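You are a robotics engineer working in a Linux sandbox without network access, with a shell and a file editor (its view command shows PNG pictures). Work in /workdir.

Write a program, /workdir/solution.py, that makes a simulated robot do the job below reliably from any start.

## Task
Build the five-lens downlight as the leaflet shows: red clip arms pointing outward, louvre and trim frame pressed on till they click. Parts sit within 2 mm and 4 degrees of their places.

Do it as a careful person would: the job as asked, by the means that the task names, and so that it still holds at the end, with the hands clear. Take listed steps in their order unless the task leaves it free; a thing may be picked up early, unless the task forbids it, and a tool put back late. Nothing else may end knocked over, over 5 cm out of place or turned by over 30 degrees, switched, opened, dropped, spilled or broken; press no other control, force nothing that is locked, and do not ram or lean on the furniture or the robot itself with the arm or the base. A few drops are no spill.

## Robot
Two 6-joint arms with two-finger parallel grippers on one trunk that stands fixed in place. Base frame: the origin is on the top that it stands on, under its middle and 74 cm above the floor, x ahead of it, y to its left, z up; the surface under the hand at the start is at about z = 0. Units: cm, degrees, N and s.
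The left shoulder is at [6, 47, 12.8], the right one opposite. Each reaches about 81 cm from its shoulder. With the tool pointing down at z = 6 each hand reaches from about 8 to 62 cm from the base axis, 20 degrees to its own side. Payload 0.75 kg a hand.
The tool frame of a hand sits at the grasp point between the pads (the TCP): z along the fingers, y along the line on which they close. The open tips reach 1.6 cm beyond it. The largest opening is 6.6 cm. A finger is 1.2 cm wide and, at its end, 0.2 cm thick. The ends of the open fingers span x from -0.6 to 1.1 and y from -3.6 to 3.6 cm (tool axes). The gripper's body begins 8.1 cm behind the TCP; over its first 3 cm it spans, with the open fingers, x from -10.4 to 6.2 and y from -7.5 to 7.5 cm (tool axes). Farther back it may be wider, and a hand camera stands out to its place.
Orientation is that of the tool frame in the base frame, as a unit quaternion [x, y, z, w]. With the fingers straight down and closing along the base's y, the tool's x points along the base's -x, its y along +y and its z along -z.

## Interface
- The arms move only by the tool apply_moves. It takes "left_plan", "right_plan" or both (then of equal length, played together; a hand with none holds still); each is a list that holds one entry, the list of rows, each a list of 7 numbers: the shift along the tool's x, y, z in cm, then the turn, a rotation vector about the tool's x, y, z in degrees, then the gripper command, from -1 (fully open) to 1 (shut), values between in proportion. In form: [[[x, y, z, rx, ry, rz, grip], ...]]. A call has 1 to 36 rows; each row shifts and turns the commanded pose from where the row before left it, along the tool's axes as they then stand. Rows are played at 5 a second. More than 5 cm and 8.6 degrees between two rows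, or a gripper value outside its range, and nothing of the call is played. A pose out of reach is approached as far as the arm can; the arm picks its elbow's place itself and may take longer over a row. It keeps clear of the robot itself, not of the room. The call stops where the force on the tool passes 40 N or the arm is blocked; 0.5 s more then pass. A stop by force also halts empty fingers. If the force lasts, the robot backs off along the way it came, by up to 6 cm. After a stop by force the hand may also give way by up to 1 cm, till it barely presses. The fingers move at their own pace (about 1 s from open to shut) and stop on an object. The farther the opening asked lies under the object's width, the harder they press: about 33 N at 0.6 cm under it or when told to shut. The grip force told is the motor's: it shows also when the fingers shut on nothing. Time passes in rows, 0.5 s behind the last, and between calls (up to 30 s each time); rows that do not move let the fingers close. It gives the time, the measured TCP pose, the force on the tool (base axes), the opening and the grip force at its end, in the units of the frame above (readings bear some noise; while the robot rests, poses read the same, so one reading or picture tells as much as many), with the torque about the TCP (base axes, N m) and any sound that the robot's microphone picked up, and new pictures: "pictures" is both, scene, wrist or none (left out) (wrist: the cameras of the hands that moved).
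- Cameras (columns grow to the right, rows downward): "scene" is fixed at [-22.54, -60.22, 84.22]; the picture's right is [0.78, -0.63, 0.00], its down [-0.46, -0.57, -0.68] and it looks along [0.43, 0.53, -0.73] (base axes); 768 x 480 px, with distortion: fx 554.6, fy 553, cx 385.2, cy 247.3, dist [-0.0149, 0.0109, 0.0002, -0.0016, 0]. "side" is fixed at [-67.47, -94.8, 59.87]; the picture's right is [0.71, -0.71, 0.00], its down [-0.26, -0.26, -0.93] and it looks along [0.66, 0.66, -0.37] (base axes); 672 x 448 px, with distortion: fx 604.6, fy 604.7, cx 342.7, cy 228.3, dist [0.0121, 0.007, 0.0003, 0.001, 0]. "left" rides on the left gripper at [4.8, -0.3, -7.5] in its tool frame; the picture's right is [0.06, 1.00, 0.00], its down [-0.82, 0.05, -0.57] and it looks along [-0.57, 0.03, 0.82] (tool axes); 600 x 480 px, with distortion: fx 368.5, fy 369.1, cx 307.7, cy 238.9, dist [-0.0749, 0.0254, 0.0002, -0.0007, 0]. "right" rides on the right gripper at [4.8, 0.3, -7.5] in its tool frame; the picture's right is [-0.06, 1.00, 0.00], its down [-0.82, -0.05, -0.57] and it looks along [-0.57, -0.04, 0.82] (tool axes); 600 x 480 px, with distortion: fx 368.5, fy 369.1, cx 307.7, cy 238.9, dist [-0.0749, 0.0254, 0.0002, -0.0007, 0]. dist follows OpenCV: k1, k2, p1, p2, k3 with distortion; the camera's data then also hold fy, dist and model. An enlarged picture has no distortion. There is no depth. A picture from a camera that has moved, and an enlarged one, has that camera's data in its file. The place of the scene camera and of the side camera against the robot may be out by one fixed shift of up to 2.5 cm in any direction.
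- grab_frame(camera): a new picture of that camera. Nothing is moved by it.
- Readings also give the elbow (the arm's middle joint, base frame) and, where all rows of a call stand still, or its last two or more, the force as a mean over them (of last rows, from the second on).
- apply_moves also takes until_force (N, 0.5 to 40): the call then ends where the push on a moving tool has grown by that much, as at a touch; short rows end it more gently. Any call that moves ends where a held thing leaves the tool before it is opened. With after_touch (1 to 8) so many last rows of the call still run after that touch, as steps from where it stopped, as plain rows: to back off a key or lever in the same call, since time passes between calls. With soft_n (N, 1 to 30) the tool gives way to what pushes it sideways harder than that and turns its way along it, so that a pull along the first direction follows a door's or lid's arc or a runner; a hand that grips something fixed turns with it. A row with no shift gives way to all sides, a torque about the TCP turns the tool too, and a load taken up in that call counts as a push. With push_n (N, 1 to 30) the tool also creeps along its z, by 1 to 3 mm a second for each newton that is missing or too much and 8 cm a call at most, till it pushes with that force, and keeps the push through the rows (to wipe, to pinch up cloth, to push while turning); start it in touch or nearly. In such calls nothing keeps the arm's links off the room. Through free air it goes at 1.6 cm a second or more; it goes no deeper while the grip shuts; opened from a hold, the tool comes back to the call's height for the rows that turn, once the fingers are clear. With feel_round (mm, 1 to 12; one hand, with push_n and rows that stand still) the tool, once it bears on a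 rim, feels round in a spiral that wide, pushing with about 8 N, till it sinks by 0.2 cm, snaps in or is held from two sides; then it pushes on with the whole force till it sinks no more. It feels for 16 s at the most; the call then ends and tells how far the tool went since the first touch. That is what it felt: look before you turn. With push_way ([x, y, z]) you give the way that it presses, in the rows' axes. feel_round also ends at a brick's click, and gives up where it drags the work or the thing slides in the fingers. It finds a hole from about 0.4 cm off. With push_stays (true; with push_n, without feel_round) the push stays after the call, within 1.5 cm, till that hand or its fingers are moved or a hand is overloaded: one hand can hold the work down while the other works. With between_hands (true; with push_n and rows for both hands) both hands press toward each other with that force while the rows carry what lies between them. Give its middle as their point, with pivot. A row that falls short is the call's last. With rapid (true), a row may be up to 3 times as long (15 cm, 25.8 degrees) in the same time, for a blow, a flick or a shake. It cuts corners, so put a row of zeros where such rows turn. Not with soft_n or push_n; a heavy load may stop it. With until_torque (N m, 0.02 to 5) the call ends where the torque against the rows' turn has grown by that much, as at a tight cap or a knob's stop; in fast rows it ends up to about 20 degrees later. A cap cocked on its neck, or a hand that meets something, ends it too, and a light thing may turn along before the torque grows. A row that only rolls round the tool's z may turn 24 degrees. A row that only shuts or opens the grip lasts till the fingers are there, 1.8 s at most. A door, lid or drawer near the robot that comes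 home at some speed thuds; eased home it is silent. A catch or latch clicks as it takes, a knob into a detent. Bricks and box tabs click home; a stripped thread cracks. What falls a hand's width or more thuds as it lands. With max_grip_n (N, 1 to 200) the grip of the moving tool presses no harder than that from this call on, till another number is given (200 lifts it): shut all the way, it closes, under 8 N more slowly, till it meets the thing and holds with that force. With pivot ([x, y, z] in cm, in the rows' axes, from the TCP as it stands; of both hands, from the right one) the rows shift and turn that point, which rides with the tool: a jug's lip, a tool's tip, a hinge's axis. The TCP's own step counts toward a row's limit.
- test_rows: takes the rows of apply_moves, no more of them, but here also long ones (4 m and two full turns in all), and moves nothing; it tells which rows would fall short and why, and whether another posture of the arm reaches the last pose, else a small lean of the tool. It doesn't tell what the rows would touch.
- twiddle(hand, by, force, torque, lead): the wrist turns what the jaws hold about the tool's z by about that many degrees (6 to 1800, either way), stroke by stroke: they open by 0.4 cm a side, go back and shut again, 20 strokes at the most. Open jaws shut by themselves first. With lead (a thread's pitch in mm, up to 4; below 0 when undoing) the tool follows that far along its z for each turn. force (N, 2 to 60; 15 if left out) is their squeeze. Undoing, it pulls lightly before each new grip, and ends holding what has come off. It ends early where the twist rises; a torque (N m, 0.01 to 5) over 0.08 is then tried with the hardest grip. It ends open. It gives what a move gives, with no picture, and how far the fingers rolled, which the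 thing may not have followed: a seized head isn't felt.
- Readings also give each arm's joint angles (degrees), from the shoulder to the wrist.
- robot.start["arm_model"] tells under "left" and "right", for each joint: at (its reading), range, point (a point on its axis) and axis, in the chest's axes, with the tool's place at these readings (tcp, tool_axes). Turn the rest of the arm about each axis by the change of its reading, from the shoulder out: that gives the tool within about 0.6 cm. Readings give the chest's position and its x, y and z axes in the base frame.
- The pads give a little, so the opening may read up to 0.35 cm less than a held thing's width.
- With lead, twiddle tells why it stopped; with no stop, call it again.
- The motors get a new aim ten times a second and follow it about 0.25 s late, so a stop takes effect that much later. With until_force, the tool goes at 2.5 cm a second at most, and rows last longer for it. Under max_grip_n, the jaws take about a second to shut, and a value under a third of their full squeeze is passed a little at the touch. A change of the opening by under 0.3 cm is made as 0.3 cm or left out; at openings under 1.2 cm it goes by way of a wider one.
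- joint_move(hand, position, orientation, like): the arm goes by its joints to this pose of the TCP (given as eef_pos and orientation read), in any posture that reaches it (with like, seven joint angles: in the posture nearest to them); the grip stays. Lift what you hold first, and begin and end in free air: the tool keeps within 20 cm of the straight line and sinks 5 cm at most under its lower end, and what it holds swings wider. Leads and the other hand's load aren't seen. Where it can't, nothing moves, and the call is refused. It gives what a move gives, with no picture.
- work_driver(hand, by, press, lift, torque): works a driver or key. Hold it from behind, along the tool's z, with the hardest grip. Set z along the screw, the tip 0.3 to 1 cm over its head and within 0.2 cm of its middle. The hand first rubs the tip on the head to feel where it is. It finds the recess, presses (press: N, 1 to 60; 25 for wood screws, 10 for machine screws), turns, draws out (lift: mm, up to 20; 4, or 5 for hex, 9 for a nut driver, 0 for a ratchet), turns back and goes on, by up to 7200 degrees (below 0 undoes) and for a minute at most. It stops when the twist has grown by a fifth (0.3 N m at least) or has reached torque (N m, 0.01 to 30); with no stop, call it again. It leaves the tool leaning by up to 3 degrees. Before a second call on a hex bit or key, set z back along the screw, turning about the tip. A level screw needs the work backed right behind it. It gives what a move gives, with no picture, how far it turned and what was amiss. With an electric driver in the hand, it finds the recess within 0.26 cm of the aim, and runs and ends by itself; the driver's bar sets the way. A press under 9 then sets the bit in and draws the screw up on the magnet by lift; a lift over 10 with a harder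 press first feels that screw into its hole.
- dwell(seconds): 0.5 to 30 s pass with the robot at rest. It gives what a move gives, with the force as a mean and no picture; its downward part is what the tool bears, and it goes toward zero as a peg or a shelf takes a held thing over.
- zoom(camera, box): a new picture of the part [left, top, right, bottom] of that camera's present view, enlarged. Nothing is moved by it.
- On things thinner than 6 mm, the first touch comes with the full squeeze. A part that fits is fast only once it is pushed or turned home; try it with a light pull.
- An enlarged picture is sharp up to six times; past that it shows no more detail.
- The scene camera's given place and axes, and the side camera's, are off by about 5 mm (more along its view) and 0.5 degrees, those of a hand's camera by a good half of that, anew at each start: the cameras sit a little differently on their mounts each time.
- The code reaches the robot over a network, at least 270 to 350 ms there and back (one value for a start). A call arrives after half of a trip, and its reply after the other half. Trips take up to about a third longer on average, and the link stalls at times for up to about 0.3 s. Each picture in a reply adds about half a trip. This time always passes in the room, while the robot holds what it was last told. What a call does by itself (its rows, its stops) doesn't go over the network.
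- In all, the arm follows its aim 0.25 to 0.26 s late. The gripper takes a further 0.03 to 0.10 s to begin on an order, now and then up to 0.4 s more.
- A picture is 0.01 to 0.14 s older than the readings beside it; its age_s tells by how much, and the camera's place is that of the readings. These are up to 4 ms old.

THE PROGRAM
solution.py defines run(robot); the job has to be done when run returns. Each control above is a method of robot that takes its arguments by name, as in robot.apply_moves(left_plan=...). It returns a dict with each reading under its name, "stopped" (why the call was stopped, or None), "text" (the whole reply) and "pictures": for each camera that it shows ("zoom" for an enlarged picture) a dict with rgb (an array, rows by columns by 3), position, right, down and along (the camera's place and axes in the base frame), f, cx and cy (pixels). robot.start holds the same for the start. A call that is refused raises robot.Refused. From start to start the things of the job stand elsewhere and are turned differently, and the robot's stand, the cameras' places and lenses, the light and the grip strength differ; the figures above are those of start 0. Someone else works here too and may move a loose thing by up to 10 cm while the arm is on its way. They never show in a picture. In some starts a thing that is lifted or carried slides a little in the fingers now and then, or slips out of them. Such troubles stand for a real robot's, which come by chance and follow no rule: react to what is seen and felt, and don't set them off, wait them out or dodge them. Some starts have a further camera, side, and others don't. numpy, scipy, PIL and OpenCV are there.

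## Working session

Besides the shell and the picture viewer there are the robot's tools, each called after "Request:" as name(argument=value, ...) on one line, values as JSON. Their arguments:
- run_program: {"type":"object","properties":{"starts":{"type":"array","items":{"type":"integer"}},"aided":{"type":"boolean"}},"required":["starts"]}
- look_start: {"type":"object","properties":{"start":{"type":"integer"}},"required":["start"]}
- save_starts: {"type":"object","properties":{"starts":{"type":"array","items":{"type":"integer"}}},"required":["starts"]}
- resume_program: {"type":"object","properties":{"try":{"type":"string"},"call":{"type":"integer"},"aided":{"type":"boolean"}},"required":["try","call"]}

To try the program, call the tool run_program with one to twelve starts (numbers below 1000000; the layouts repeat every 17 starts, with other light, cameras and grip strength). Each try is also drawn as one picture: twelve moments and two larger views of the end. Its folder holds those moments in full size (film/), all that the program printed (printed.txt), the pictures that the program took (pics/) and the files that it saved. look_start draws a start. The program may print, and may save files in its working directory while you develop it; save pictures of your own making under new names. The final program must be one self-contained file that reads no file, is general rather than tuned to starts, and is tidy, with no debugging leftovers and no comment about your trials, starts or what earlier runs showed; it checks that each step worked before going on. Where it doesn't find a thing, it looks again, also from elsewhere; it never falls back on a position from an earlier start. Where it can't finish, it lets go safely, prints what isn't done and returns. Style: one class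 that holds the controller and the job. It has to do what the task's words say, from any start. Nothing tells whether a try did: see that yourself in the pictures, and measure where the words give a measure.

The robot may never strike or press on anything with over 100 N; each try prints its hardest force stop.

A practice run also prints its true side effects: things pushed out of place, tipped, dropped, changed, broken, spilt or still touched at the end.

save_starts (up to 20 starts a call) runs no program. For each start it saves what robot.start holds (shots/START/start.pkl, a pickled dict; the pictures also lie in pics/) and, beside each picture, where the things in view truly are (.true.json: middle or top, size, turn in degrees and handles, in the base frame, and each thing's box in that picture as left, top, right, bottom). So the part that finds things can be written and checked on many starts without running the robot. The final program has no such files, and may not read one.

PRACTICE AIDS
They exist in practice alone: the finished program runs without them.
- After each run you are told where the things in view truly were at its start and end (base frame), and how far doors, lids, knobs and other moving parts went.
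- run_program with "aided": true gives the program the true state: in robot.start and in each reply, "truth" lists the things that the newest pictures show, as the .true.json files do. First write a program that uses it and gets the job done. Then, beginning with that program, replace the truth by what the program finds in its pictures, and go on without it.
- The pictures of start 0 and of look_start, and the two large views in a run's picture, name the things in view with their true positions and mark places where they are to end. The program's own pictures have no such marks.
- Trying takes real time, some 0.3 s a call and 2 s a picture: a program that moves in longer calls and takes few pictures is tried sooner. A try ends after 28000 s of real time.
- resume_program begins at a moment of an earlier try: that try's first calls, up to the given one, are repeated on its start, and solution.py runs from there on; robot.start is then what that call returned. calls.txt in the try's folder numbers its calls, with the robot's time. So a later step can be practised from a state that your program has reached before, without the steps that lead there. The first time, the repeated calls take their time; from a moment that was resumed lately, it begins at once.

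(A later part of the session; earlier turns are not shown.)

```bash
cd /workdir && cat dev/src/e_motion.py dev/src/f_sight.py
```

```text
# ------------------------------------------------------------- controller and job

SIDE_WALL, FRONT_WALL = 57.5, 64.0  # the arms keep inside these
MAST_BALLS = np.array([[0, 0, 2.5, 6.0]] + [[-0.27 * z, 0, z, 3.8] for z in range(8, 70, 4)])
FOOT_BALLS = np.array([[x, y, z, r] for x, y, _ in SHOULDER.values() for z, r in ((0, 8), (12, 8.5))])
PARKED = {"left": standing(32, 44, 180, 22), "right": standing(32, -47, 180, 22)}
SITE_BALLS = np.array([[x, 0, 2, 3.2 if abs(x) < 8 else 2.0] for x in range(-10, 11, 2)])
APPROACH = 9.0  # a part is first looked at from this far above its grasp
PLAY = 1.3  # the fingers open this much wider than the part
HOVER = 3.0  # a part is lined up this far above its seat
AWAY = {"left": np.array([-0.5, -1, 0]), "right": np.array([-0.5, 1, 0])}  # where reach runs out
HOPELESS = 100  # moves that cost this much are not tried


def sidestep(kind):
    """How far a held part must move aside for the camera to see what is below it."""
    return 2.0 + 0.75 * WIDTH[kind]


@dataclass(eq=False)
class Thing:
    """Something on the table.  A part has a pose in the hand while it is held, and
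    a seat in the body's frame once it is fitted."""
    kind: str
    pose: np.ndarray
    in_hand: np.ndarray = None
    seat: np.ndarray = None
    fast: bool = False  # whether it has clicked
    seen_by: str = None  # the hand that has last seen it from close by
    evidence: float = 0.0  # how well a picture has matched it where it is
    misses: int = 0  # failed attempts to fit it with its present grasp


class Setback(Exception):
    """An attempt went wrong in a way that another attempt may put right."""


class Downlight:
    """Drives the two arms and builds the downlight step by step."""

    def __init__(self, robot):
        self.robot = robot
        self.state = robot.start
        self.random = np.random.default_rng(0)
        self.offsets = {hand: np.zeros(6) for hand in HANDS}  # true joint angles less read ones
        self.doubt = {hand: np.diag([0.5, 0.6, 0.8, 2.5, 2.5, 3.0]) ** 2 for hand in HANDS}
        self.aim = {hand: self.joints(hand) for hand in HANDS}  # commanded joint angles
        self.slack = {hand: np.zeros(6) for hand in HANDS}
        self.aim_known = {hand: False for hand in HANDS}
        self.opening = {hand: FULL_GAP for hand in HANDS}
        self.mount = {}
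        self.held = {hand: None for hand in HANDS}
        self.clicks = 0  # how many have been heard
        self.balked = []  # (hand, posture, penalty) of moves that have gone wrong
        self.things = []
        self.body = Thing("body", np.eye(4))
        self.site = np.eye(4)  # where the body is to stand
        self.last_seen = []  # where to look first for something that has gone missing
        self.product = shape_of("body")  # the body with all that has been fitted to it

    # ---- readings

    def joints(self, hand):
        tool = shift(*self.state[f"{hand}_eef_pos"])
        tool[:3, :3] = Rotation.from_quat(self.state[f"{hand}_orientation"]).as_matrix()
        return posture(hand, tool @ TOOL_TO_PINCH) + self.offsets[hand]

    def pose(self, hand):
        return hand_pose(hand, self.joints(hand))

    def gap(self, hand):
        return self.state[f"{hand}_finger_gap"]

    # ---- moving

    def rows(self, hand, postures):
        commands = np.array([self.aim[hand], *postures]) - self.offsets[hand]
        tools = hand_pose(hand, commands) @ inv(TOOL_TO_PINCH)
        grip = 1 - 2 * self.opening[hand] / FULL_GAP
        return [[*map(float, seen_from(a, b)), grip] for a, b in zip(tools, tools[1:])]

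    def play(self, hand, postures, rest=1, **options):
        """Lead the command through postures.  Returns False if the call was cut short."""
        postures = list(postures)
        postures += [postures[-1] if postures else self.aim[hand]] * rest
        for first in range(0, len(postures), 36):
            batch = postures[first:first + 36]
            lag = self.aim[hand] - self.joints(hand)
            plan = {f"{hand}_plan": [self.rows(hand, batch)]}
            self.state = self.robot.apply_moves(**plan, **options)
            self.clicks += bool(re.search("heard:.*(snap|click)", self.state["text"]))
            if self.state["stopped"] or "out of reach" in self.state["text"]:
                self.aim[hand], self.slack[hand] = self.joints(hand), np.zeros(6)
                self.aim_known[hand] = False
                return False
            self.aim[hand] = batch[-1]
            taken_up = batch[-1] - self.joints(hand) - lag
            self.slack[hand] = np.clip(self.slack[hand] + taken_up, -DEAD_BAND, DEAD_BAND)
        return True

    def reset_aim(self, hand):
        """Command the pose that the hand has, since rows only ever add to the command."""
        joints = self.joints(hand)
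        try:
            self.state = self.robot.joint_move(hand=hand, position=self.state[f"{hand}_eef_pos"],
                                               orientation=self.state[f"{hand}_orientation"])
        except self.robot.Refused:
            return
        self.aim[hand], self.aim_known[hand] = joints, True

    def lead(self, hand, change):
        """What each joint's command needs in addition to get over its friction."""
        share = np.clip(np.abs(change) / [0.04, 0.08, 0.08, 0.08, 0.08, 0.12], 0, 1) ** 2
        return share * (DEAD_BAND * np.sign(change) - self.slack[hand]) * [1, 1, 1, 0, 0, 1]

    def glide(self, hand, goal, pace=1.5, rest=1, **options):
        """Move the measured pose along a straight line to goal, pace cm to a row."""
        here = self.pose(hand)
        step = between(here, goal)
        count = int(max(norm(step[:3]) / pace, norm(step[3:]) / (3 * pace))) + 1
        line = np.array([moved(here, step * n / count) for n in range(1, count + 1)])
        changes = posture(hand, line) - self.joints(hand)
        if np.isnan(changes).any() or np.abs(np.diff(changes, axis=0, prepend=0)).max() > 30:
            return False
        return self.play(hand, self.aim[hand] + self.lead(hand, changes[-1]) + changes, rest, **options)

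    def nudge(self, hand, error):
        """One small move that takes out an error, above all in x, y and heading."""
        weights = np.array([30, 30, 10, 1, 1, 5.0])
        rates = jacobian(hand, self.joints(hand)) * weights[:, None]
        change = np.linalg.solve(rates.T @ rates + np.diag([1, 8, 4, 1, 1, 0.2]), rates.T @ (weights * error))
        return self.play(hand, [self.aim[hand] + self.lead(hand, change) + change * [1, 1, 1, 0.8, 0.8, 1]])

    def settle(self, hand, goal, within=0.06, tries=8):
        """Nudge the hand until it rests on goal.  Returns whether it does."""
        for _ in range(tries):
            error = between(self.pose(hand), goal)
            if norm(error[:2]) < within and np.all(
                    np.abs(error[2:]) < np.array([0.0, 0.7, 0.7, 0.1]) + 2 * within):
                return True
            error[2:5] -= np.clip(error[2:5], [-0.04, -0.4, -0.4], [0.04, 0.4, 0.4])
            if norm(error[:3]) > 2 or norm(error[3:]) > 6 or not self.nudge(hand, error):
                return False
        return False

    def reach(self, hand, goal, within=0.15, pace=1.5):
        """Glide to goal and settle there."""
        if not self.glide(hand, goal, pace):
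            raise Setback("the arm was stopped")
        self.settle(hand, goal, within)
        if norm(between(self.pose(hand), goal)[:3]) > 0.3 + 2 * within:
            raise Setback("the arm fell short")

    def set_opening(self, hand, opening):
        self.opening[hand] = float(np.clip(opening, 0, FULL_GAP))
        self.play(hand, [], rest=2)

    # ---- keeping clear

    def carried(self, thing):
        return (thing if thing.seat is None else self.body) in self.held.values()

    def clearance(self, balls, ignore=(), floor=0.0):
        """Least distance from balls to the table and the things on it."""
        centres, radii = balls[..., :3], balls[..., 3]
        room = centres[..., 2] - floor
        for thing in self.things:
            if thing not in ignore and not self.carried(thing):
                for planes in bounds_of(thing.kind):
                    planes = planes @ inv(thing.pose)
                    room = np.minimum(room, (centres @ planes[:, :3].T + planes[:, 3]).max(-1))
        return (room - radii).min(-1)

    def arm_room(self, hand, joints, extra=None, ignore=(), floor=0.0, other_parked=False):
        """Least distance from an arm to the room, the things and the rest of the robot."""
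        result = np.full(joints.shape[:-1], -9.0)
        possible = joint_room(hand, joints - self.offsets[hand]) >= 0
        balls = arm_balls(hand, joints[possible], extra)
        other = HANDS[hand == "left"]
        other_joints = posture(other, PARKED[other]) if other_parked else self.joints(other)
        trunk = np.vstack([MAST_BALLS, arm_balls(other, other_joints, finger_balls(5)[::8])])
        room = self.clearance(balls, ignore, floor)
        room = np.minimum(room, ([FRONT_WALL, SIDE_WALL] - balls[..., :2] - balls[..., 3:]).min((-1, -2)))
        for mine, fixed in ((balls, trunk), (balls[..., len(UPPER_ARM_BALLS) + 1:, :], FOOT_BALLS)):
            square = ((mine[..., :3] ** 2).sum(-1)[..., None] + (fixed[:, :3] ** 2).sum(-1)
                      - 2 * mine[..., :3] @ fixed[:, :3].T)
            apart = np.sqrt(np.maximum(square, 0)) - mine[..., 3:] - fixed[:, 3]
            room = np.minimum(room, apart.min((-1, -2)))
        result[possible] = room
        return result

    def load_balls(self, hand):
        """Balls round the fingertips and round what they hold, with a margin."""
        balls = np.array([[0, side * self.gap(hand) / 2, z, 1.5] for side in SIDES for z in (1, 5)])
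        part = self.held[hand]
        return np.vstack([balls, placed_balls(part.in_hand, part_balls(part.kind))]) if part else balls

    def routes(self, hand, start, end):
        """Lists of postures that lead clear of everything from start to end, shortest first."""
        extra = self.load_balls(hand)

        def room(joints):
            return self.arm_room(hand, joints, extra, floor=2.5)

        def clear(a, b):
            line = room(np.linspace(a, b, int(np.abs(b - a).max() / 3) + 3))
            return line.min() >= min(0.5, line[0] - 0.3, line[-1] - 0.3)

        start = np.clip(start, *(np.add(limit[hand], self.offsets[hand]) + margin
                                 for limit, margin in ((JOINT_LOW, 0.01), (JOINT_HIGH, -0.01))))
        if clear(start, end):
            yield [end]
        middle = (start + end) / 2
        for size in (8, 20, 40):
            detours = middle + self.random.normal(size=(120, 6)) * size * [1, 1, 1, 0.6, 0.6, 2]
            detours = detours[room(detours) > 2]
            for via in detours[np.argsort(norm(detours - middle, axis=1))][:25]:
                if clear(start, via) and clear(via, end):
                    yield [via, end]
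        for _ in range(150):
            vias = np.array([start, end]) + self.random.normal(size=(2, 6)) * [15, 20, 25, 10, 20, 30]
            if room(vias).min() > 2 and clear(start, vias[0]) and clear(*vias) and clear(vias[1], end):
                yield [*vias, end]

    @staticmethod
    def path(hand, corners, pace):
        """Postures along straight joint moves, with the hand no more than pace cm apart."""
        postures = []
        for a, b in zip(corners, corners[1:]):
            time = np.linspace(0, 1, 41)
            line = hand_pose(hand, a + (b - a) * time[:, None])
            steps = np.array([between(p, q) for p, q in zip(line, line[1:])])
            cost = np.maximum((norm(steps[:, :3], axis=1) + 0.03 * norm(steps[:, 3:], axis=1)) / pace,
                              norm(steps[:, 3:], axis=1) / 7.5)
            total = np.r_[0, np.cumsum(cost + 1e-6)]
            marks = np.cumsum([0.4, 0.7] + [1.0] * int(max(total[-1] - 1, 0)) + [0.7, 0.35])
            share = np.interp(marks / marks[-1] * total[-1], total, time)
            postures += list(a + (b - a) * share[:, None])
        return postures

    def passable(self, hand, postures):
        """Whether the robot's own check lets the hand follow postures."""
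        stride = len(postures) // 35 + 1
        rows = self.rows(hand, postures[::-1][::stride][::-1])
        try:
            return "fall short" not in self.robot.test_rows(**{f"{hand}_plan": [rows]})["text"]
        except self.robot.Refused:
            return False

    def travel(self, hand, goal):
        """Bring the hand through free air to goal.  Returns whether it got there."""
        if not self.aim_known[hand]:
            self.reset_aim(hand)
        start, end = self.aim[hand], posture(hand, goal)
        if joint_room(hand, end - self.offsets[hand]) < 0:
            return False
        for _, route in zip(range(6), self.routes(hand, start, end)):
            postures = self.path(hand, [start, *route], 3.0 if self.held[hand] else 4.5)
            if self.passable(hand, postures):
                if not self.play(hand, postures, rest=2):
                    return False
                last = end - [start, *route][-2]
                self.slack[hand] = np.where(np.abs(last) > 2, DEAD_BAND * np.sign(last), self.slack[hand])
                return True
        return False

    def park(self, hand):
        there = norm(between(self.pose(hand), PARKED[hand]) / [1, 1, 1, 3, 3, 3]) < 6
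        return there or self.travel(hand, PARKED[hand])

    def make_way_for(self, hand):
        if not self.park(HANDS[hand == "left"]):
            raise Setback("the other arm could not make way")

    # ---- seeing

    def grab(self, hand):
        """A picture from a hand's camera, with the readings that go with it."""
        self.play(hand, [], pictures="wrist")
        return self.state["pictures"][hand]

    def calibrate(self, hand):
        """Find from the look of the fingertips where the camera sits on the hand."""
        picture = self.grab(hand)
        mount, gap = inv(self.pose(hand)) @ camera_pose(picture), self.gap(hand)
        view = masked(make_view(picture, mount), [finger_corners(gap, side, 3.2, 7.2) for side in SIDES])
        guesses = variants(view, np.eye(4), depths=(-0.05, 0, 0.05))
        found = locate(view, finger_shape(gap, 0.05), guesses, 21, spread=(1.0, 0.01))
        self.mount[hand] = inv(found.pose) @ mount if found.support > 0.5 else mount
        return found.support > 0.5

    def view(self, hand, picture, load=False):
        """A hand's picture without what the robot hides.  With load, the fingertips and
        what they hold stay in."""
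        pose, gap, part = self.pose(hand), self.gap(hand), self.held[hand]
        view = make_view(picture, pose @ self.mount[hand])
        view = masked(view, [carry(pose, finger_corners(gap + wider, side, low, 7.2)) for side in SIDES
                             for wider, low in ((0, 3 * load), (1, 3), (3, 4))], 3)
        if part and not load:
< truncated lines 302-315 >
...ly(self):
        return [thing for thing in self.things if thing.kind == "body" or thing.seat is not None]

    def shape(self, thing):
        return self.product if thing.kind == "body" else shape_of(thing.kind)

    def neighbours(self, thing):
        """Shapes and poses of the things that may show beside or in front of a thing."""
        return [(self.shape(other), other.pose) for other in self.things
                if other is not thing and other.seat is None and other.kind != "leaflet"
                and other not in self.held.values() and norm((other.pose - thing.pose)[:2, 3])
                < self.shape(other).high[0] + self.shape(thing).high[0] + 2]

    def note(self, kind, pose, thing=None):
        """Record where a thing is.  What is fitted to the body goes with it."""
        if thing is None and kind not in SMALL:
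            thing = self.body if kind == "body" else next(iter(self.known(kind)), None)
        thing = thing or Thing(kind, pose)
        if thing not in self.things:
            self.things.append(thing)
        thing.pose = pose
        if kind == "body":
            for part in self.things:
                if part.seat is not None:
                    part.pose = pose @ part.seat
        return thing

    def level(self, hand, fits):
        """Learn a hand's joint offsets from fits of things that lie flat on the table."""
        doubt = self.doubt[hand] + np.diag([0.05, 0.1, 0.1, 0.25, 0.25, 0.2]) ** 2
        rates, change = jacobian(hand, self.joints(hand)), np.zeros(6)
        for found in fits:
            lever = (found.pose - self.pose(hand))[:3, 3]
            effect = np.vstack([rates[2] + np.radians(np.cross(rates[3:].T, lever)[:, 2]), rates[3:5]])
            flat = standing(*found.pose[:2, 3], heading_of(found.pose))
            miss = between(found.pose, flat)[2:5] - effect @ change
            noise = 4 * found.covariance[2:5, 2:5] + np.diag([0.15, 0.8, 0.8]) ** 2
            weight = inv(effect @ doubt @ effect.T + noise)
            if miss @ weight @ miss < 16:
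                gain = doubt @ effect.T @ weight
                change, doubt = change + gain @ miss, doubt - gain @ effect @ doubt
        self.doubt[hand] = doubt
        self.offsets[hand], self.aim[hand] = self.offsets[hand] + change, self.aim[hand] + change

    def find_leaflet(self, view, guesses):
        found = locate(view, shape_of("leaflet"), guesses, 27, keep=5, spread=(3, 2))
        if found.support > 0.5 and found.share > 0.2:
            self.note("leaflet", grounded(view, found.pose, 0.0))

    def table_view(self, hand, picture):
        """A hand's picture without the robot and the leaflet."""
        solids = [box(-1, 1, -1, 1, -1, 1) * 0.8 * ball[3] + ball[:3] for ball in MAST_BALLS[:10]]
        solids += [carry(leaflet.pose, shape_of("leaflet").corners) for leaflet in self.known("leaflet")]
        return masked(self.view(hand, picture), solids)

    def sight(self, view, kind, kit=None, height=0.0):
        """The best fit of a long thing, where it is known to be or anywhere else, or None."""
        shape = self.product if kind == "body" else shape_of(kind)
        under = [] if kit is None else [(shape_of("kit"), kit)]
        facing = {"kit": [np.ones(3), -np.ones(3)], "body": [self.body.pose[:3, X]]}.get(kind)
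        fits = find_long(view, shape, kit, under, height, facing)
        for thing in self.known(kind):
            fits = [found for found in fits if found.support * found.share > thing.evidence - 0.15
                    or norm((found.pose - thing.pose)[:2, 3]) < 14]
            found = locate(view, shape, variants(view, thing.pose, (-2, 0, 2)), 21, under, keep=2, spread=(1.0, 2.0))
            if found.support > 0.65 and found.share > (0.15 if kind == "kit" else 0.45):
                fits.append(found)
        return max(fits, key=lambda found: found.support + 0.2 * found.share, default=None)

    def take_stock(self, hand):
        """Look through a hand's camera and bring the list of things up to date.  Returns
        those that were seen."""
        picture = self.grab(hand)
        view, before = self.table_view(hand, picture), self.pose(hand)
        taken = [thing.kind for thing in self.things if thing.seat is not None or thing in self.held.values()]
        fits = {kind: self.sight(view, kind) for kind in ("kit", "body", "carrier", "louvre", "trim") if kind not in taken}
        fits = {kind: found for kind, found in fits.items() if found}
        self.level(hand, fits.values())
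        seen = []
        for kind, found in fits.items():
            pose = self.pose(hand) @ inv(before) @ found.pose
            if kind == "body" and self.body.seen_by:
                if norm(between(self.body.pose, pose) / [1, 1, 2, 9, 9, 4]) < 2.5:
                    pose = self.body.pose
                else:
                    self.body.seen_by = None
            seen.append(self.note(kind, pose))
            seen[-1].evidence = found.support * found.share

        view = self.view(hand, picture)
        for leaflet in self.known("leaflet"):
            if shows(view, carry(leaflet.pose, np.linspace([0, -21, 0], [0, 21, 0], 20))).mean() > 0.4:
                self.find_leaflet(view, variants(view, leaflet.pose, (-4, 0, 4), slides=(-3, 0, 3)))
        view = self.table_view(hand, picture)
        kit = next((thing.pose for thing in self.known("kit")), None)
        under = [] if kit is None else [(shape_of("kit"), kit)]
        if "board" not in taken:
            found = self.sight(view, "board", kit, 1.5)
            seen += [self.note("board", found.pose)] if found else []
        view = masked(view, [carry(part.pose, shape_of(part.kind).corners) for part in self.assembly()
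                             if not self.carried(part)], 2)
        for kind in SMALL:
            seen += self.note_small(view, kind, kit, under) if self.free_seats(kind) else []
        for thing in list(self.things):
            if thing.kind in SEATS and thing.seat is None and thing not in seen + list(self.held.values()):
                if shows(view, carry(thing.pose, part_balls(thing.kind)[:, None, :3]
                                     + box(-1, 1, -1, 1, 0, 0)).reshape(-1, 3)).mean() > 0.9:
                    self.things.remove(thing)
        return seen

    def note_small(self, view, kind, kit, under):
        """Record the loose lenses or clips that a view shows, and return them."""
        large = [thing for thing in self.things if thing.kind not in (kind, "kit", "leaflet", "lens")
                 or thing.seat is not None]
        seen = []
        for score, mark in spot(view, MARKS[kind][0], [0], 24, kit):
            x, y = mark[:2, 3]
            covered = any((planes @ inv(thing.pose) @ [x, y, thing.pose[2, 3] + 0.1, 1]).max() < 0.3
                          for thing in large if not self.carried(thing)
                          for planes in bounds_of(thing.kind))
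            if score < 0.35 or covered:
                continue
            on_kit = kit is not None and np.all(np.abs(inv(kit) @ [x, y, 0, 1])[:2] < shape_of("kit").high[:2])
            found = find_small(view, kind, (x, y, 0.6 * on_kit), under)
            if found.support < {"lens": 0.66, "clip": 0.5}[kind] or found.share < 0.7:
                continue
            distance = {thing: norm(mark_of(kind, thing.pose) - mark_of(kind, found.pose))
                        for thing in self.known(kind) if thing not in self.held.values()}
            if all(distance[thing] > 1.5 for thing in seen):
                near = [thing for thing in distance if distance[thing] < 3.5 and thing not in seen]
                seen.append(self.note(kind, found.pose, min(near, key=distance.get, default=None)))
        return seen

    def track(self, view, thing, reach=15, spread=(1.0, 3.0)):
        """Fit a thing close to where it is expected."""
        found = locate(view, self.shape(thing), variants(view, thing.pose, (-2, 0, 2), (-0.03, 0, 0.03)),
                       reach, self.neighbours(thing), keep=2, spread=spread)
        self.log("  track", thing.kind, round(found.support, 2), seen_from(thing.pose, found.pose))
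        if found.support < (0.38 if thing is self.body else 0.45):
            raise Setback(f"the {thing.kind} is not where it was")
        return found.pose

    def dropped(self, hand):
        return self.held[hand] and self.gap(hand) < WIDTH[self.held[hand].kind] - 0.6

    def check_hold(self, hand, picture, strict=True):
        """See how the hand holds its part.  Returns whether the part has slid in the fingers."""
        part, pose = self.held[hand], self.pose(hand)
        if self.dropped(hand):
            raise Setback(f"the {part.kind} is not in the fingers")
        view, shape, before = self.view(hand, picture, load=True), self.shape(part), pose @ part.in_hand
        others = [(finger_shape(max(self.gap(hand), WIDTH[part.kind]) + 0.08, 9), pose)] + [
            (self.shape(thing), thing.pose) for thing in self.things
            if thing is not part and thing.seat is None and norm((thing.pose - pose)[:2, 3]) < 40]
        round_part = part.kind == "lens"  # its outline tells too little about its tilt and distance
        spread, pitches = ((0.4, 0.3), (0,)) if round_part else ((0.4, 3.0), (-20, -10, -4, 0, 4, 10, 20))
        kept = fit(view, shape, before, others, reaches=(3, 2), spread=(0.01, 0.1))
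        found = fit(view, shape, before, others, spread=spread)
        if max(kept.support, found.support) < 0.72 or norm(between(before, found.pose)[:3]) > 0.15:
            step = between(part.in_hand, squared(part.kind, part.in_hand))
            holds = [moved(part.in_hand, step * share) for share in ((0, 0.5, 1) if norm(step) > 6 else (0,))]
            guesses = [pose @ turn(Y, pitch) @ shift(x, 0, z) @ hold for hold in holds
                       for pitch, x, z in product(pitches, (-1, 0, 1), (-0.5, 0, 0.4))]
            found = max(found, locate(view, shape, guesses, 15, others, keep=5, spread=spread),
                        key=lambda f: f.support)
        if found.support < kept.support + 0.03:
            found = kept
        self.log("  hold", round(kept.support, 2), round(found.support, 2), seen_from(before, found.pose))
        if found.support < (0.35 if round_part else 0.45):
            part.misses += 1
            if strict:
                raise Setback(f"the {part.kind} is not seen in the fingers")
            return False
        old, new = (carry(p, np.array([[0, 0, 1.4]]))[0] - view.camera[:3, 3] for p in (before, found.pose))
        if round_part and abs(norm(new) - norm(old)) < 0.5:
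            found.pose = shift(*new * (norm(old) / norm(new) - 1)) @ found.pose
        part.in_hand = inv(pose) @ found.pose
        return norm(between(before, found.pose) / [1, 1, 1, 10, 10, 10]) > 0.15

    # ---- searching

    def vantages(self, hand, target, distance, steep=10, across=False):
        """Hand poses from which the camera sees the pose target, the most convenient first.
        The line of sight should be steep degrees off the vertical.  With across, the target's
        length should lie across the picture, above the fingertips."""
        angles = np.array(list(product(range(0, 360, 15), (-5, 10, 20, 30, 40, 50, 60))), float)
        slant = target @ turn(Z, angles[:, 0]) @ turn(Y, angles[:, 1])
        poses = slant @ shift(z=distance) @ turn(Y, -12 if across else -20) @ shift(-4.4, 0, -9.15)
        joints = posture(hand, poses)
        room = self.arm_room(hand, joints, self.load_balls(hand), floor=4.0)
        sight = carry(slant, np.array([[0, 0, z] for z in np.linspace(4, distance, 12)]))
        hidden = (norm(sight[:, :, None] - MAST_BALLS[:, :3], axis=-1) < MAST_BALLS[:, 3]).any((1, 2))
        cost = (np.abs(np.nan_to_num(joints) - self.joints(hand)).max(1) / 6 + 40 * hidden
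                + np.abs(angles[:, 1] - steep) * (1 + (steep > 30)) - 2 * np.minimum(room, 4)
                + across * 60 * np.cos(np.radians(angles[:, 0])) ** 2)
        return [poses[i] for i in np.argsort(cost) if room[i] > 1]

    def face(self, hand, target, distance, steep=10, across=False, anew=False):
        """Bring a hand's camera to where it sees target.  Returns whether that worked."""
        self.make_way_for(hand)
        if not self.held[hand]:
            self.opening[hand] = FULL_GAP
        poses = [pose for pose in self.vantages(hand, target, distance, steep, across)
                 if not anew or norm(between(self.pose(hand), pose)[3:]) > 22]
        return any(self.travel(hand, pose) for pose in poses[:3])

    def hints(self, kinds):
        """Places where the scene camera shows something like these parts."""
        for hand in HANDS:
            self.park(hand)
        picture = self.robot.grab_frame(camera="scene")["pictures"]["scene"]
        view, places = make_view(picture, camera_pose(picture)), []
        kit = next((thing.pose for thing in self.known("kit")), None)
        for kind in kinds:
            shape, headings = (MARKS[kind][0], [0]) if kind in SMALL else (shape_of(kind), np.arange(0, 180, 6))
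            spots = [pose[:2, 3] for score, pose in spot(view, shape, headings, 20, kit) if score > 0.3]
            places += [place for place in spots if self.clearance(np.array([[*place, 1, 0]]), floor=-9) > 4][:3]
        return places

    def missing(self, wanted):
        return [kind for kind in dict.fromkeys(wanted) if len(self.known(kind)) < wanted.count(kind)]

    def search(self, wanted, near=()):
        """Look until the wanted kinds of part are known: near the given places, where the
        scene camera hints, and then all over the table."""
        def places():
            yield from near
            yield from self.hints(self.missing(wanted))
            for side, x, y in product(SIDES, (45, 25, 5), (42, 24, 6)):
                yield np.array([x, side * y]) + self.random.uniform(-3, 3, 2)

        for x, y in places() if self.missing(wanted) else ():
            hand = self.holder() or HANDS[int(y < 0)]
            if self.face(hand, shift(x, y), 34):
                self.take_stock(hand)
            if not self.missing(wanted):
                break
        return not self.missing(wanted)

    def survey(self):
        """Find the leaflet, calibrate both hands and look the table over."""
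        picture = self.state["pictures"]["scene"]
        self.find_leaflet(make_view(picture, camera_pose(picture)), [
            standing(*place) for place in product(range(25, 60, 10), range(-20, 21, 10), range(-14, 15, 7))])
        for hand in HANDS:
            self.park(hand)
            self.calibrate(hand)
        self.look_round()

    def look_round(self):
        for hand, side in zip(HANDS[::-1], SIDES[::-1]):
            for x, y in ((34, 30), (14, 26), (8, 8), (30, 6)):
                if self.holder() in (None, hand) and self.face(hand, shift(x, side * y), 42):
                    self.take_stock(hand)
```

```bash
cd /workdir && sed -n 20,45p dev/src/f_sight.py; echo -------; cat dev/src/g_plan.py
```

```text
        """A hand's picture without what the robot hides.  With load, the fingertips and
        what they hold stay in."""
        pose, gap, part = self.pose(hand), self.gap(hand), self.held[hand]
        view = make_view(picture, pose @ self.mount[hand])
        view = masked(view, [carry(pose, finger_corners(gap + wider, side, low, 7.2)) for side in SIDES
                             for wider, low in ((0, 3 * load), (1, 3), (3, 4))], 3)
        if part and not load:
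            view = masked(view, [carry(pose @ part.in_hand, shape_of(part.kind).corners)], 7)
        return view

    def look(self, hand):
        return self.view(hand, self.grab(hand))

    def holder(self):
        return next((hand for hand in HANDS if self.held[hand]), None)

    def known(self, kind):
        """The things of a kind that are known and not yet fitted."""
        return [thing for thing in self.things if thing.kind == kind and thing.seat is None]

    def assembly(self):
        return [thing for thing in self.things if thing.kind == "body" or thing.seat is not None]

    def shape(self, thing):
        return self.product if thing.kind == "body" else shape_of(thing.kind)

-------

    # ---- planning

    def pose_costs(self, hand, poses, ignore=()):
        """How awkward hand poses are for the arm; infinite where it cannot take them up."""
        joints = posture(hand, poses)
        room = self.arm_room(hand, joints, ignore=ignore, other_parked=True)
        freedom = joint_room(hand, joints - self.offsets[hand])
        stretch = np.maximum(-38 - joints[..., 2], 0) / 12
        cost = tilt_of(poses) / 20 + np.maximum(2.5 - room, 0) + np.maximum(4 - freedom, 0) / 2 + stretch ** 2
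        for other, balked, penalty in self.balked:
            cost += (other == hand) * penalty * np.exp(-(norm(joints - balked, axis=-1) / 25) ** 2)
        return np.where(room > 0.3, cost, np.inf)

    def on_body(self, pose):
        return bool(np.all(np.abs(inv(self.body.pose) @ pose[:, 3] - [0, 0, 5, 1]) < [9, 2, 3.4, 1]))

    def pick_costs(self, hand, thing, pose=None, chosen=slice(None)):
        """Cost of picking a thing up, for each of its symmetries (rows) and grasps (columns)."""
        kind, pose = thing.kind, thing.pose if pose is None else pose
        choices, awkward = (values[chosen] for values in grasps(kind))
        poses = (pose @ symmetries(kind))[:, None] @ choices
        roll = np.abs(poses[..., 2, 1])
        cost = np.where(roll < 0.56, awkward + 60 * np.maximum(roll - 0.15, 0), np.inf)
        cost += self.on_body(pose) * tilt_of(poses) / 5
        ignore = [thing] + self.assembly() * (kind == "body" or self.on_body(pose))
        for stage in (poses, poses @ shift(z=APPROACH), shift(z=5) @ poses):
            cost[cost < np.inf] += self.pose_costs(hand, stage[cost < np.inf], ignore) / 2
        fingers = np.vstack([finger_balls(WIDTH[kind] + spare) for spare in (0, PLAY)])
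        floor = carry(pose, shape_of(kind).corners)[:, 2].min()
        floor -= 1.0 * on_stands(kind, pose)
        tips = placed_balls(poses[cost < np.inf], fingers)
        room = self.clearance(tips, [thing] + ignore * (kind != "lens"), floor - 0.3)
        squeeze = 8 * np.maximum(0.6 - room, 0) + 30 * np.maximum(-room, 0)
        cost[cost < np.inf] += np.where((room > -0.7) & (tips[..., 2].min(-1) > floor - 0.25), squeeze, np.inf)
        return cost

    def place_costs(self, hand, kind, seat, choices):
        """Cost of bringing a part to a seat (in the base frame), by symmetry and grasp."""
        seats, aside = (seat @ symmetries(kind, True))[:, None], sidestep(kind)
        stages = (np.eye(4), shift(0, aside, HOVER), shift(0, -aside, HOVER), shift(0, aside, HOVER + 3.5))
        poses = np.array([seats @ stage @ choices for stage in stages])
        return self.pose_costs(hand, poses, self.assembly()).sum(0) / 2

    def direct_costs(self, hand, kind, seat, spare=0.6):
        """For each grasp, the cost of fitting a part to a seat with it, with spare cm of reach left."""
        choices, costs = grasps(kind)
        good = suits(kind, choices)
        costs = np.full(len(costs), np.inf)
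        costs[good] = self.place_costs(hand, kind, shift(*AWAY[hand] * spare) @ seat, choices[good]).min(0)
        return costs

    def free_places(self, balls, ignore):
        """Poses in the middle of the table at which balls have room, with that room."""
        x, y, heading = np.array(list(product(range(16, 44, 3), range(-27, 28, 3), range(0, 360, 15)))).T
        poses = turn(Z, heading)
        poses[:, 0, 3], poses[:, 1, 3] = x, y
        room = self.clearance(placed_balls(poses, balls), ignore, floor=-9)
        return poses[room > 1.2], room[room > 1.2]

    def moving_costs(self, hand, site):
        """For each grasp of the body, the cost of setting it down at a site with it."""
        poses = (site @ symmetries("body"))[:, None] @ grasps("body")[0]
        return sum(self.pose_costs(hand, shift(*AWAY[hand][:2], z) @ poses, self.assembly()) for z in (0, 7)).min(0)

    def building_cost(self, site, picks, spare):
        """Cost of fitting the remaining parts at a site, given the costs of picking them up."""
        total = 0.0
        for kind in dict.fromkeys(self.to_do()):
            seats = self.free_seats(kind)
            for seat in seats[::max(len(seats) - 1, 1)]:
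                fitting = {hand: 2 * self.direct_costs(hand, kind, site @ seat, spare) for hand in HANDS}
                easiest = min(costs.min() for costs in fitting.values())
                if easiest > HOPELESS and kind == self.to_do()[0]:
                    return np.inf
                for part in self.known(kind):
                    direct = min((picks[hand, part] + fitting[hand]).min() for hand in HANDS)
                    regrasp = easiest + min(picks[hand, part].min() for hand in HANDS)
                    if kind == "board":  # it is hard to pick up from the bare table
                        total += min(direct, regrasp + 200, 300)
                    else:
                        total += min(direct, regrasp + 20, 80) / (1 + (kind in SMALL))
                total += min(easiest / 2, 30)
        return total

    def choose_site(self):
        """Where to build, or None for where the body is, and the loose parts that are in the way."""
        body = self.body
        parts = [thing for thing in self.things if thing.kind in SEATS and thing.seat is None]
        picks = {(hand, part): self.pick_costs(hand, part).min(0) for hand in HANDS for part in parts + [body]}
        movable = [part for part in parts if part.kind != "board" and not self.holder()
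                   and min(picks[hand, part].min() for hand in HANDS) < 20]
        sites, room = self.free_places(SITE_BALLS, self.assembly() + movable)
        balls, in_way = placed_balls(sites, SITE_BALLS), np.zeros((len(sites), len(movable)), bool)
        for blocks, part in zip(in_way.T, movable):
            apart = self.clearance(balls, [thing for thing in self.things if thing is not part], floor=-9)
            blocks[:] = apart < 1.2
            room = np.where(blocks, room, np.minimum(room, apart))
        bother = 20 + 35 * in_way.sum(1) - 3 * np.minimum(room, 4)
        order = np.argsort(norm(sites[:, :2, 3] - [28, 1], axis=1) + bother / 8 + 99 * (sites[:, 1, 0] < 0))
        options = []
        for i in order[:60]:
            moving = min(((0 if self.holder() else picks[hand, body]) + self.moving_costs(hand, sites[i])).min()
                         for hand in ([self.holder()] if self.holder() else HANDS))
            options.append((self.building_cost(sites[i], picks, 2.0) + bother[i] + moving, sites[i],
                            [part for part, blocks in zip(movable, in_way[i]) if blocks]))
        here = standing(*body.pose[:2, 3], heading_of(body.pose))
        if not self.holder() and self.clearance(placed_balls(here, SITE_BALLS), self.assembly(), floor=-9) > 0:
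            options.append((self.building_cost(here, picks, 1.5) - 12, None, []))
        best, site, blockers = min(options, key=lambda option: option[0], default=(np.inf, None, []))
        if best == np.inf:
            raise Setback("there is no room to build")
        return site, blockers

    def choose_rest(self, hand, seats):
        """Where to set the held part down, so that it can best be fitted to one of the seats from
        there, or without seats, so that it is out of the way."""
        part = self.held[hand]
        kind, grasp = part.kind, inv(part.in_hand)
        if on_stands(kind, part.pose):
            return part.pose
        balls = part_balls(kind) + [0, 0, 0, 1.0]
        places, room = self.free_places(balls, [])
        body = self.body.pose
        taken = carry(np.array([body, self.site]), SITE_BALLS[:, :3]).reshape(-1, 3)
        places = places[norm(carry(places, balls[:, :3])[:, :, None] - taken, axis=-1).min((1, 2)) > 6]
        wanted = [28, 0 if seats else 22 * np.sign(SHOULDER[hand][Y])]
        fitting = {other: np.min([self.direct_costs(other, kind, body @ seat) for seat in seats], 0)
                   for other in HANDS if seats}
        usual = ATTITUDES[kind][0] if kind in SMALL else np.eye(4)
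        as_it_lay = turn(Z, -heading_of(part.pose)) @ shift(*-part.pose[:3, 3]) @ part.pose
        options = []
        for extra, attitude in ((0, usual), (30, as_it_lay)):
            poses = places @ resting(kind, attitude)
            cost = sum(self.pose_costs(hand, shift(z=z) @ poses @ grasp) for z in (0, 7)) / 2 + extra
            cost += norm(poses[:, :2, 3] - wanted, axis=1) / 4
            for i in [i for i in np.argsort(cost + self.random.uniform(0, 3, len(cost))) if cost[i] < np.inf][:60]:
                after = [(self.pick_costs(other, part, shift(*AWAY[other]) @ poses[i], costs < np.inf)
                          + costs[costs < np.inf]).min(initial=np.inf) for other, costs in fitting.items()]
                options.append((cost[i] + min(after + [50]), poses[i]))
            if options and min(option[0] for option in options) < 30:
                break
        if not options:
            raise Setback(f"there is no room to set the {kind} down")
        return min(options, key=lambda option: option[0])[1]
```

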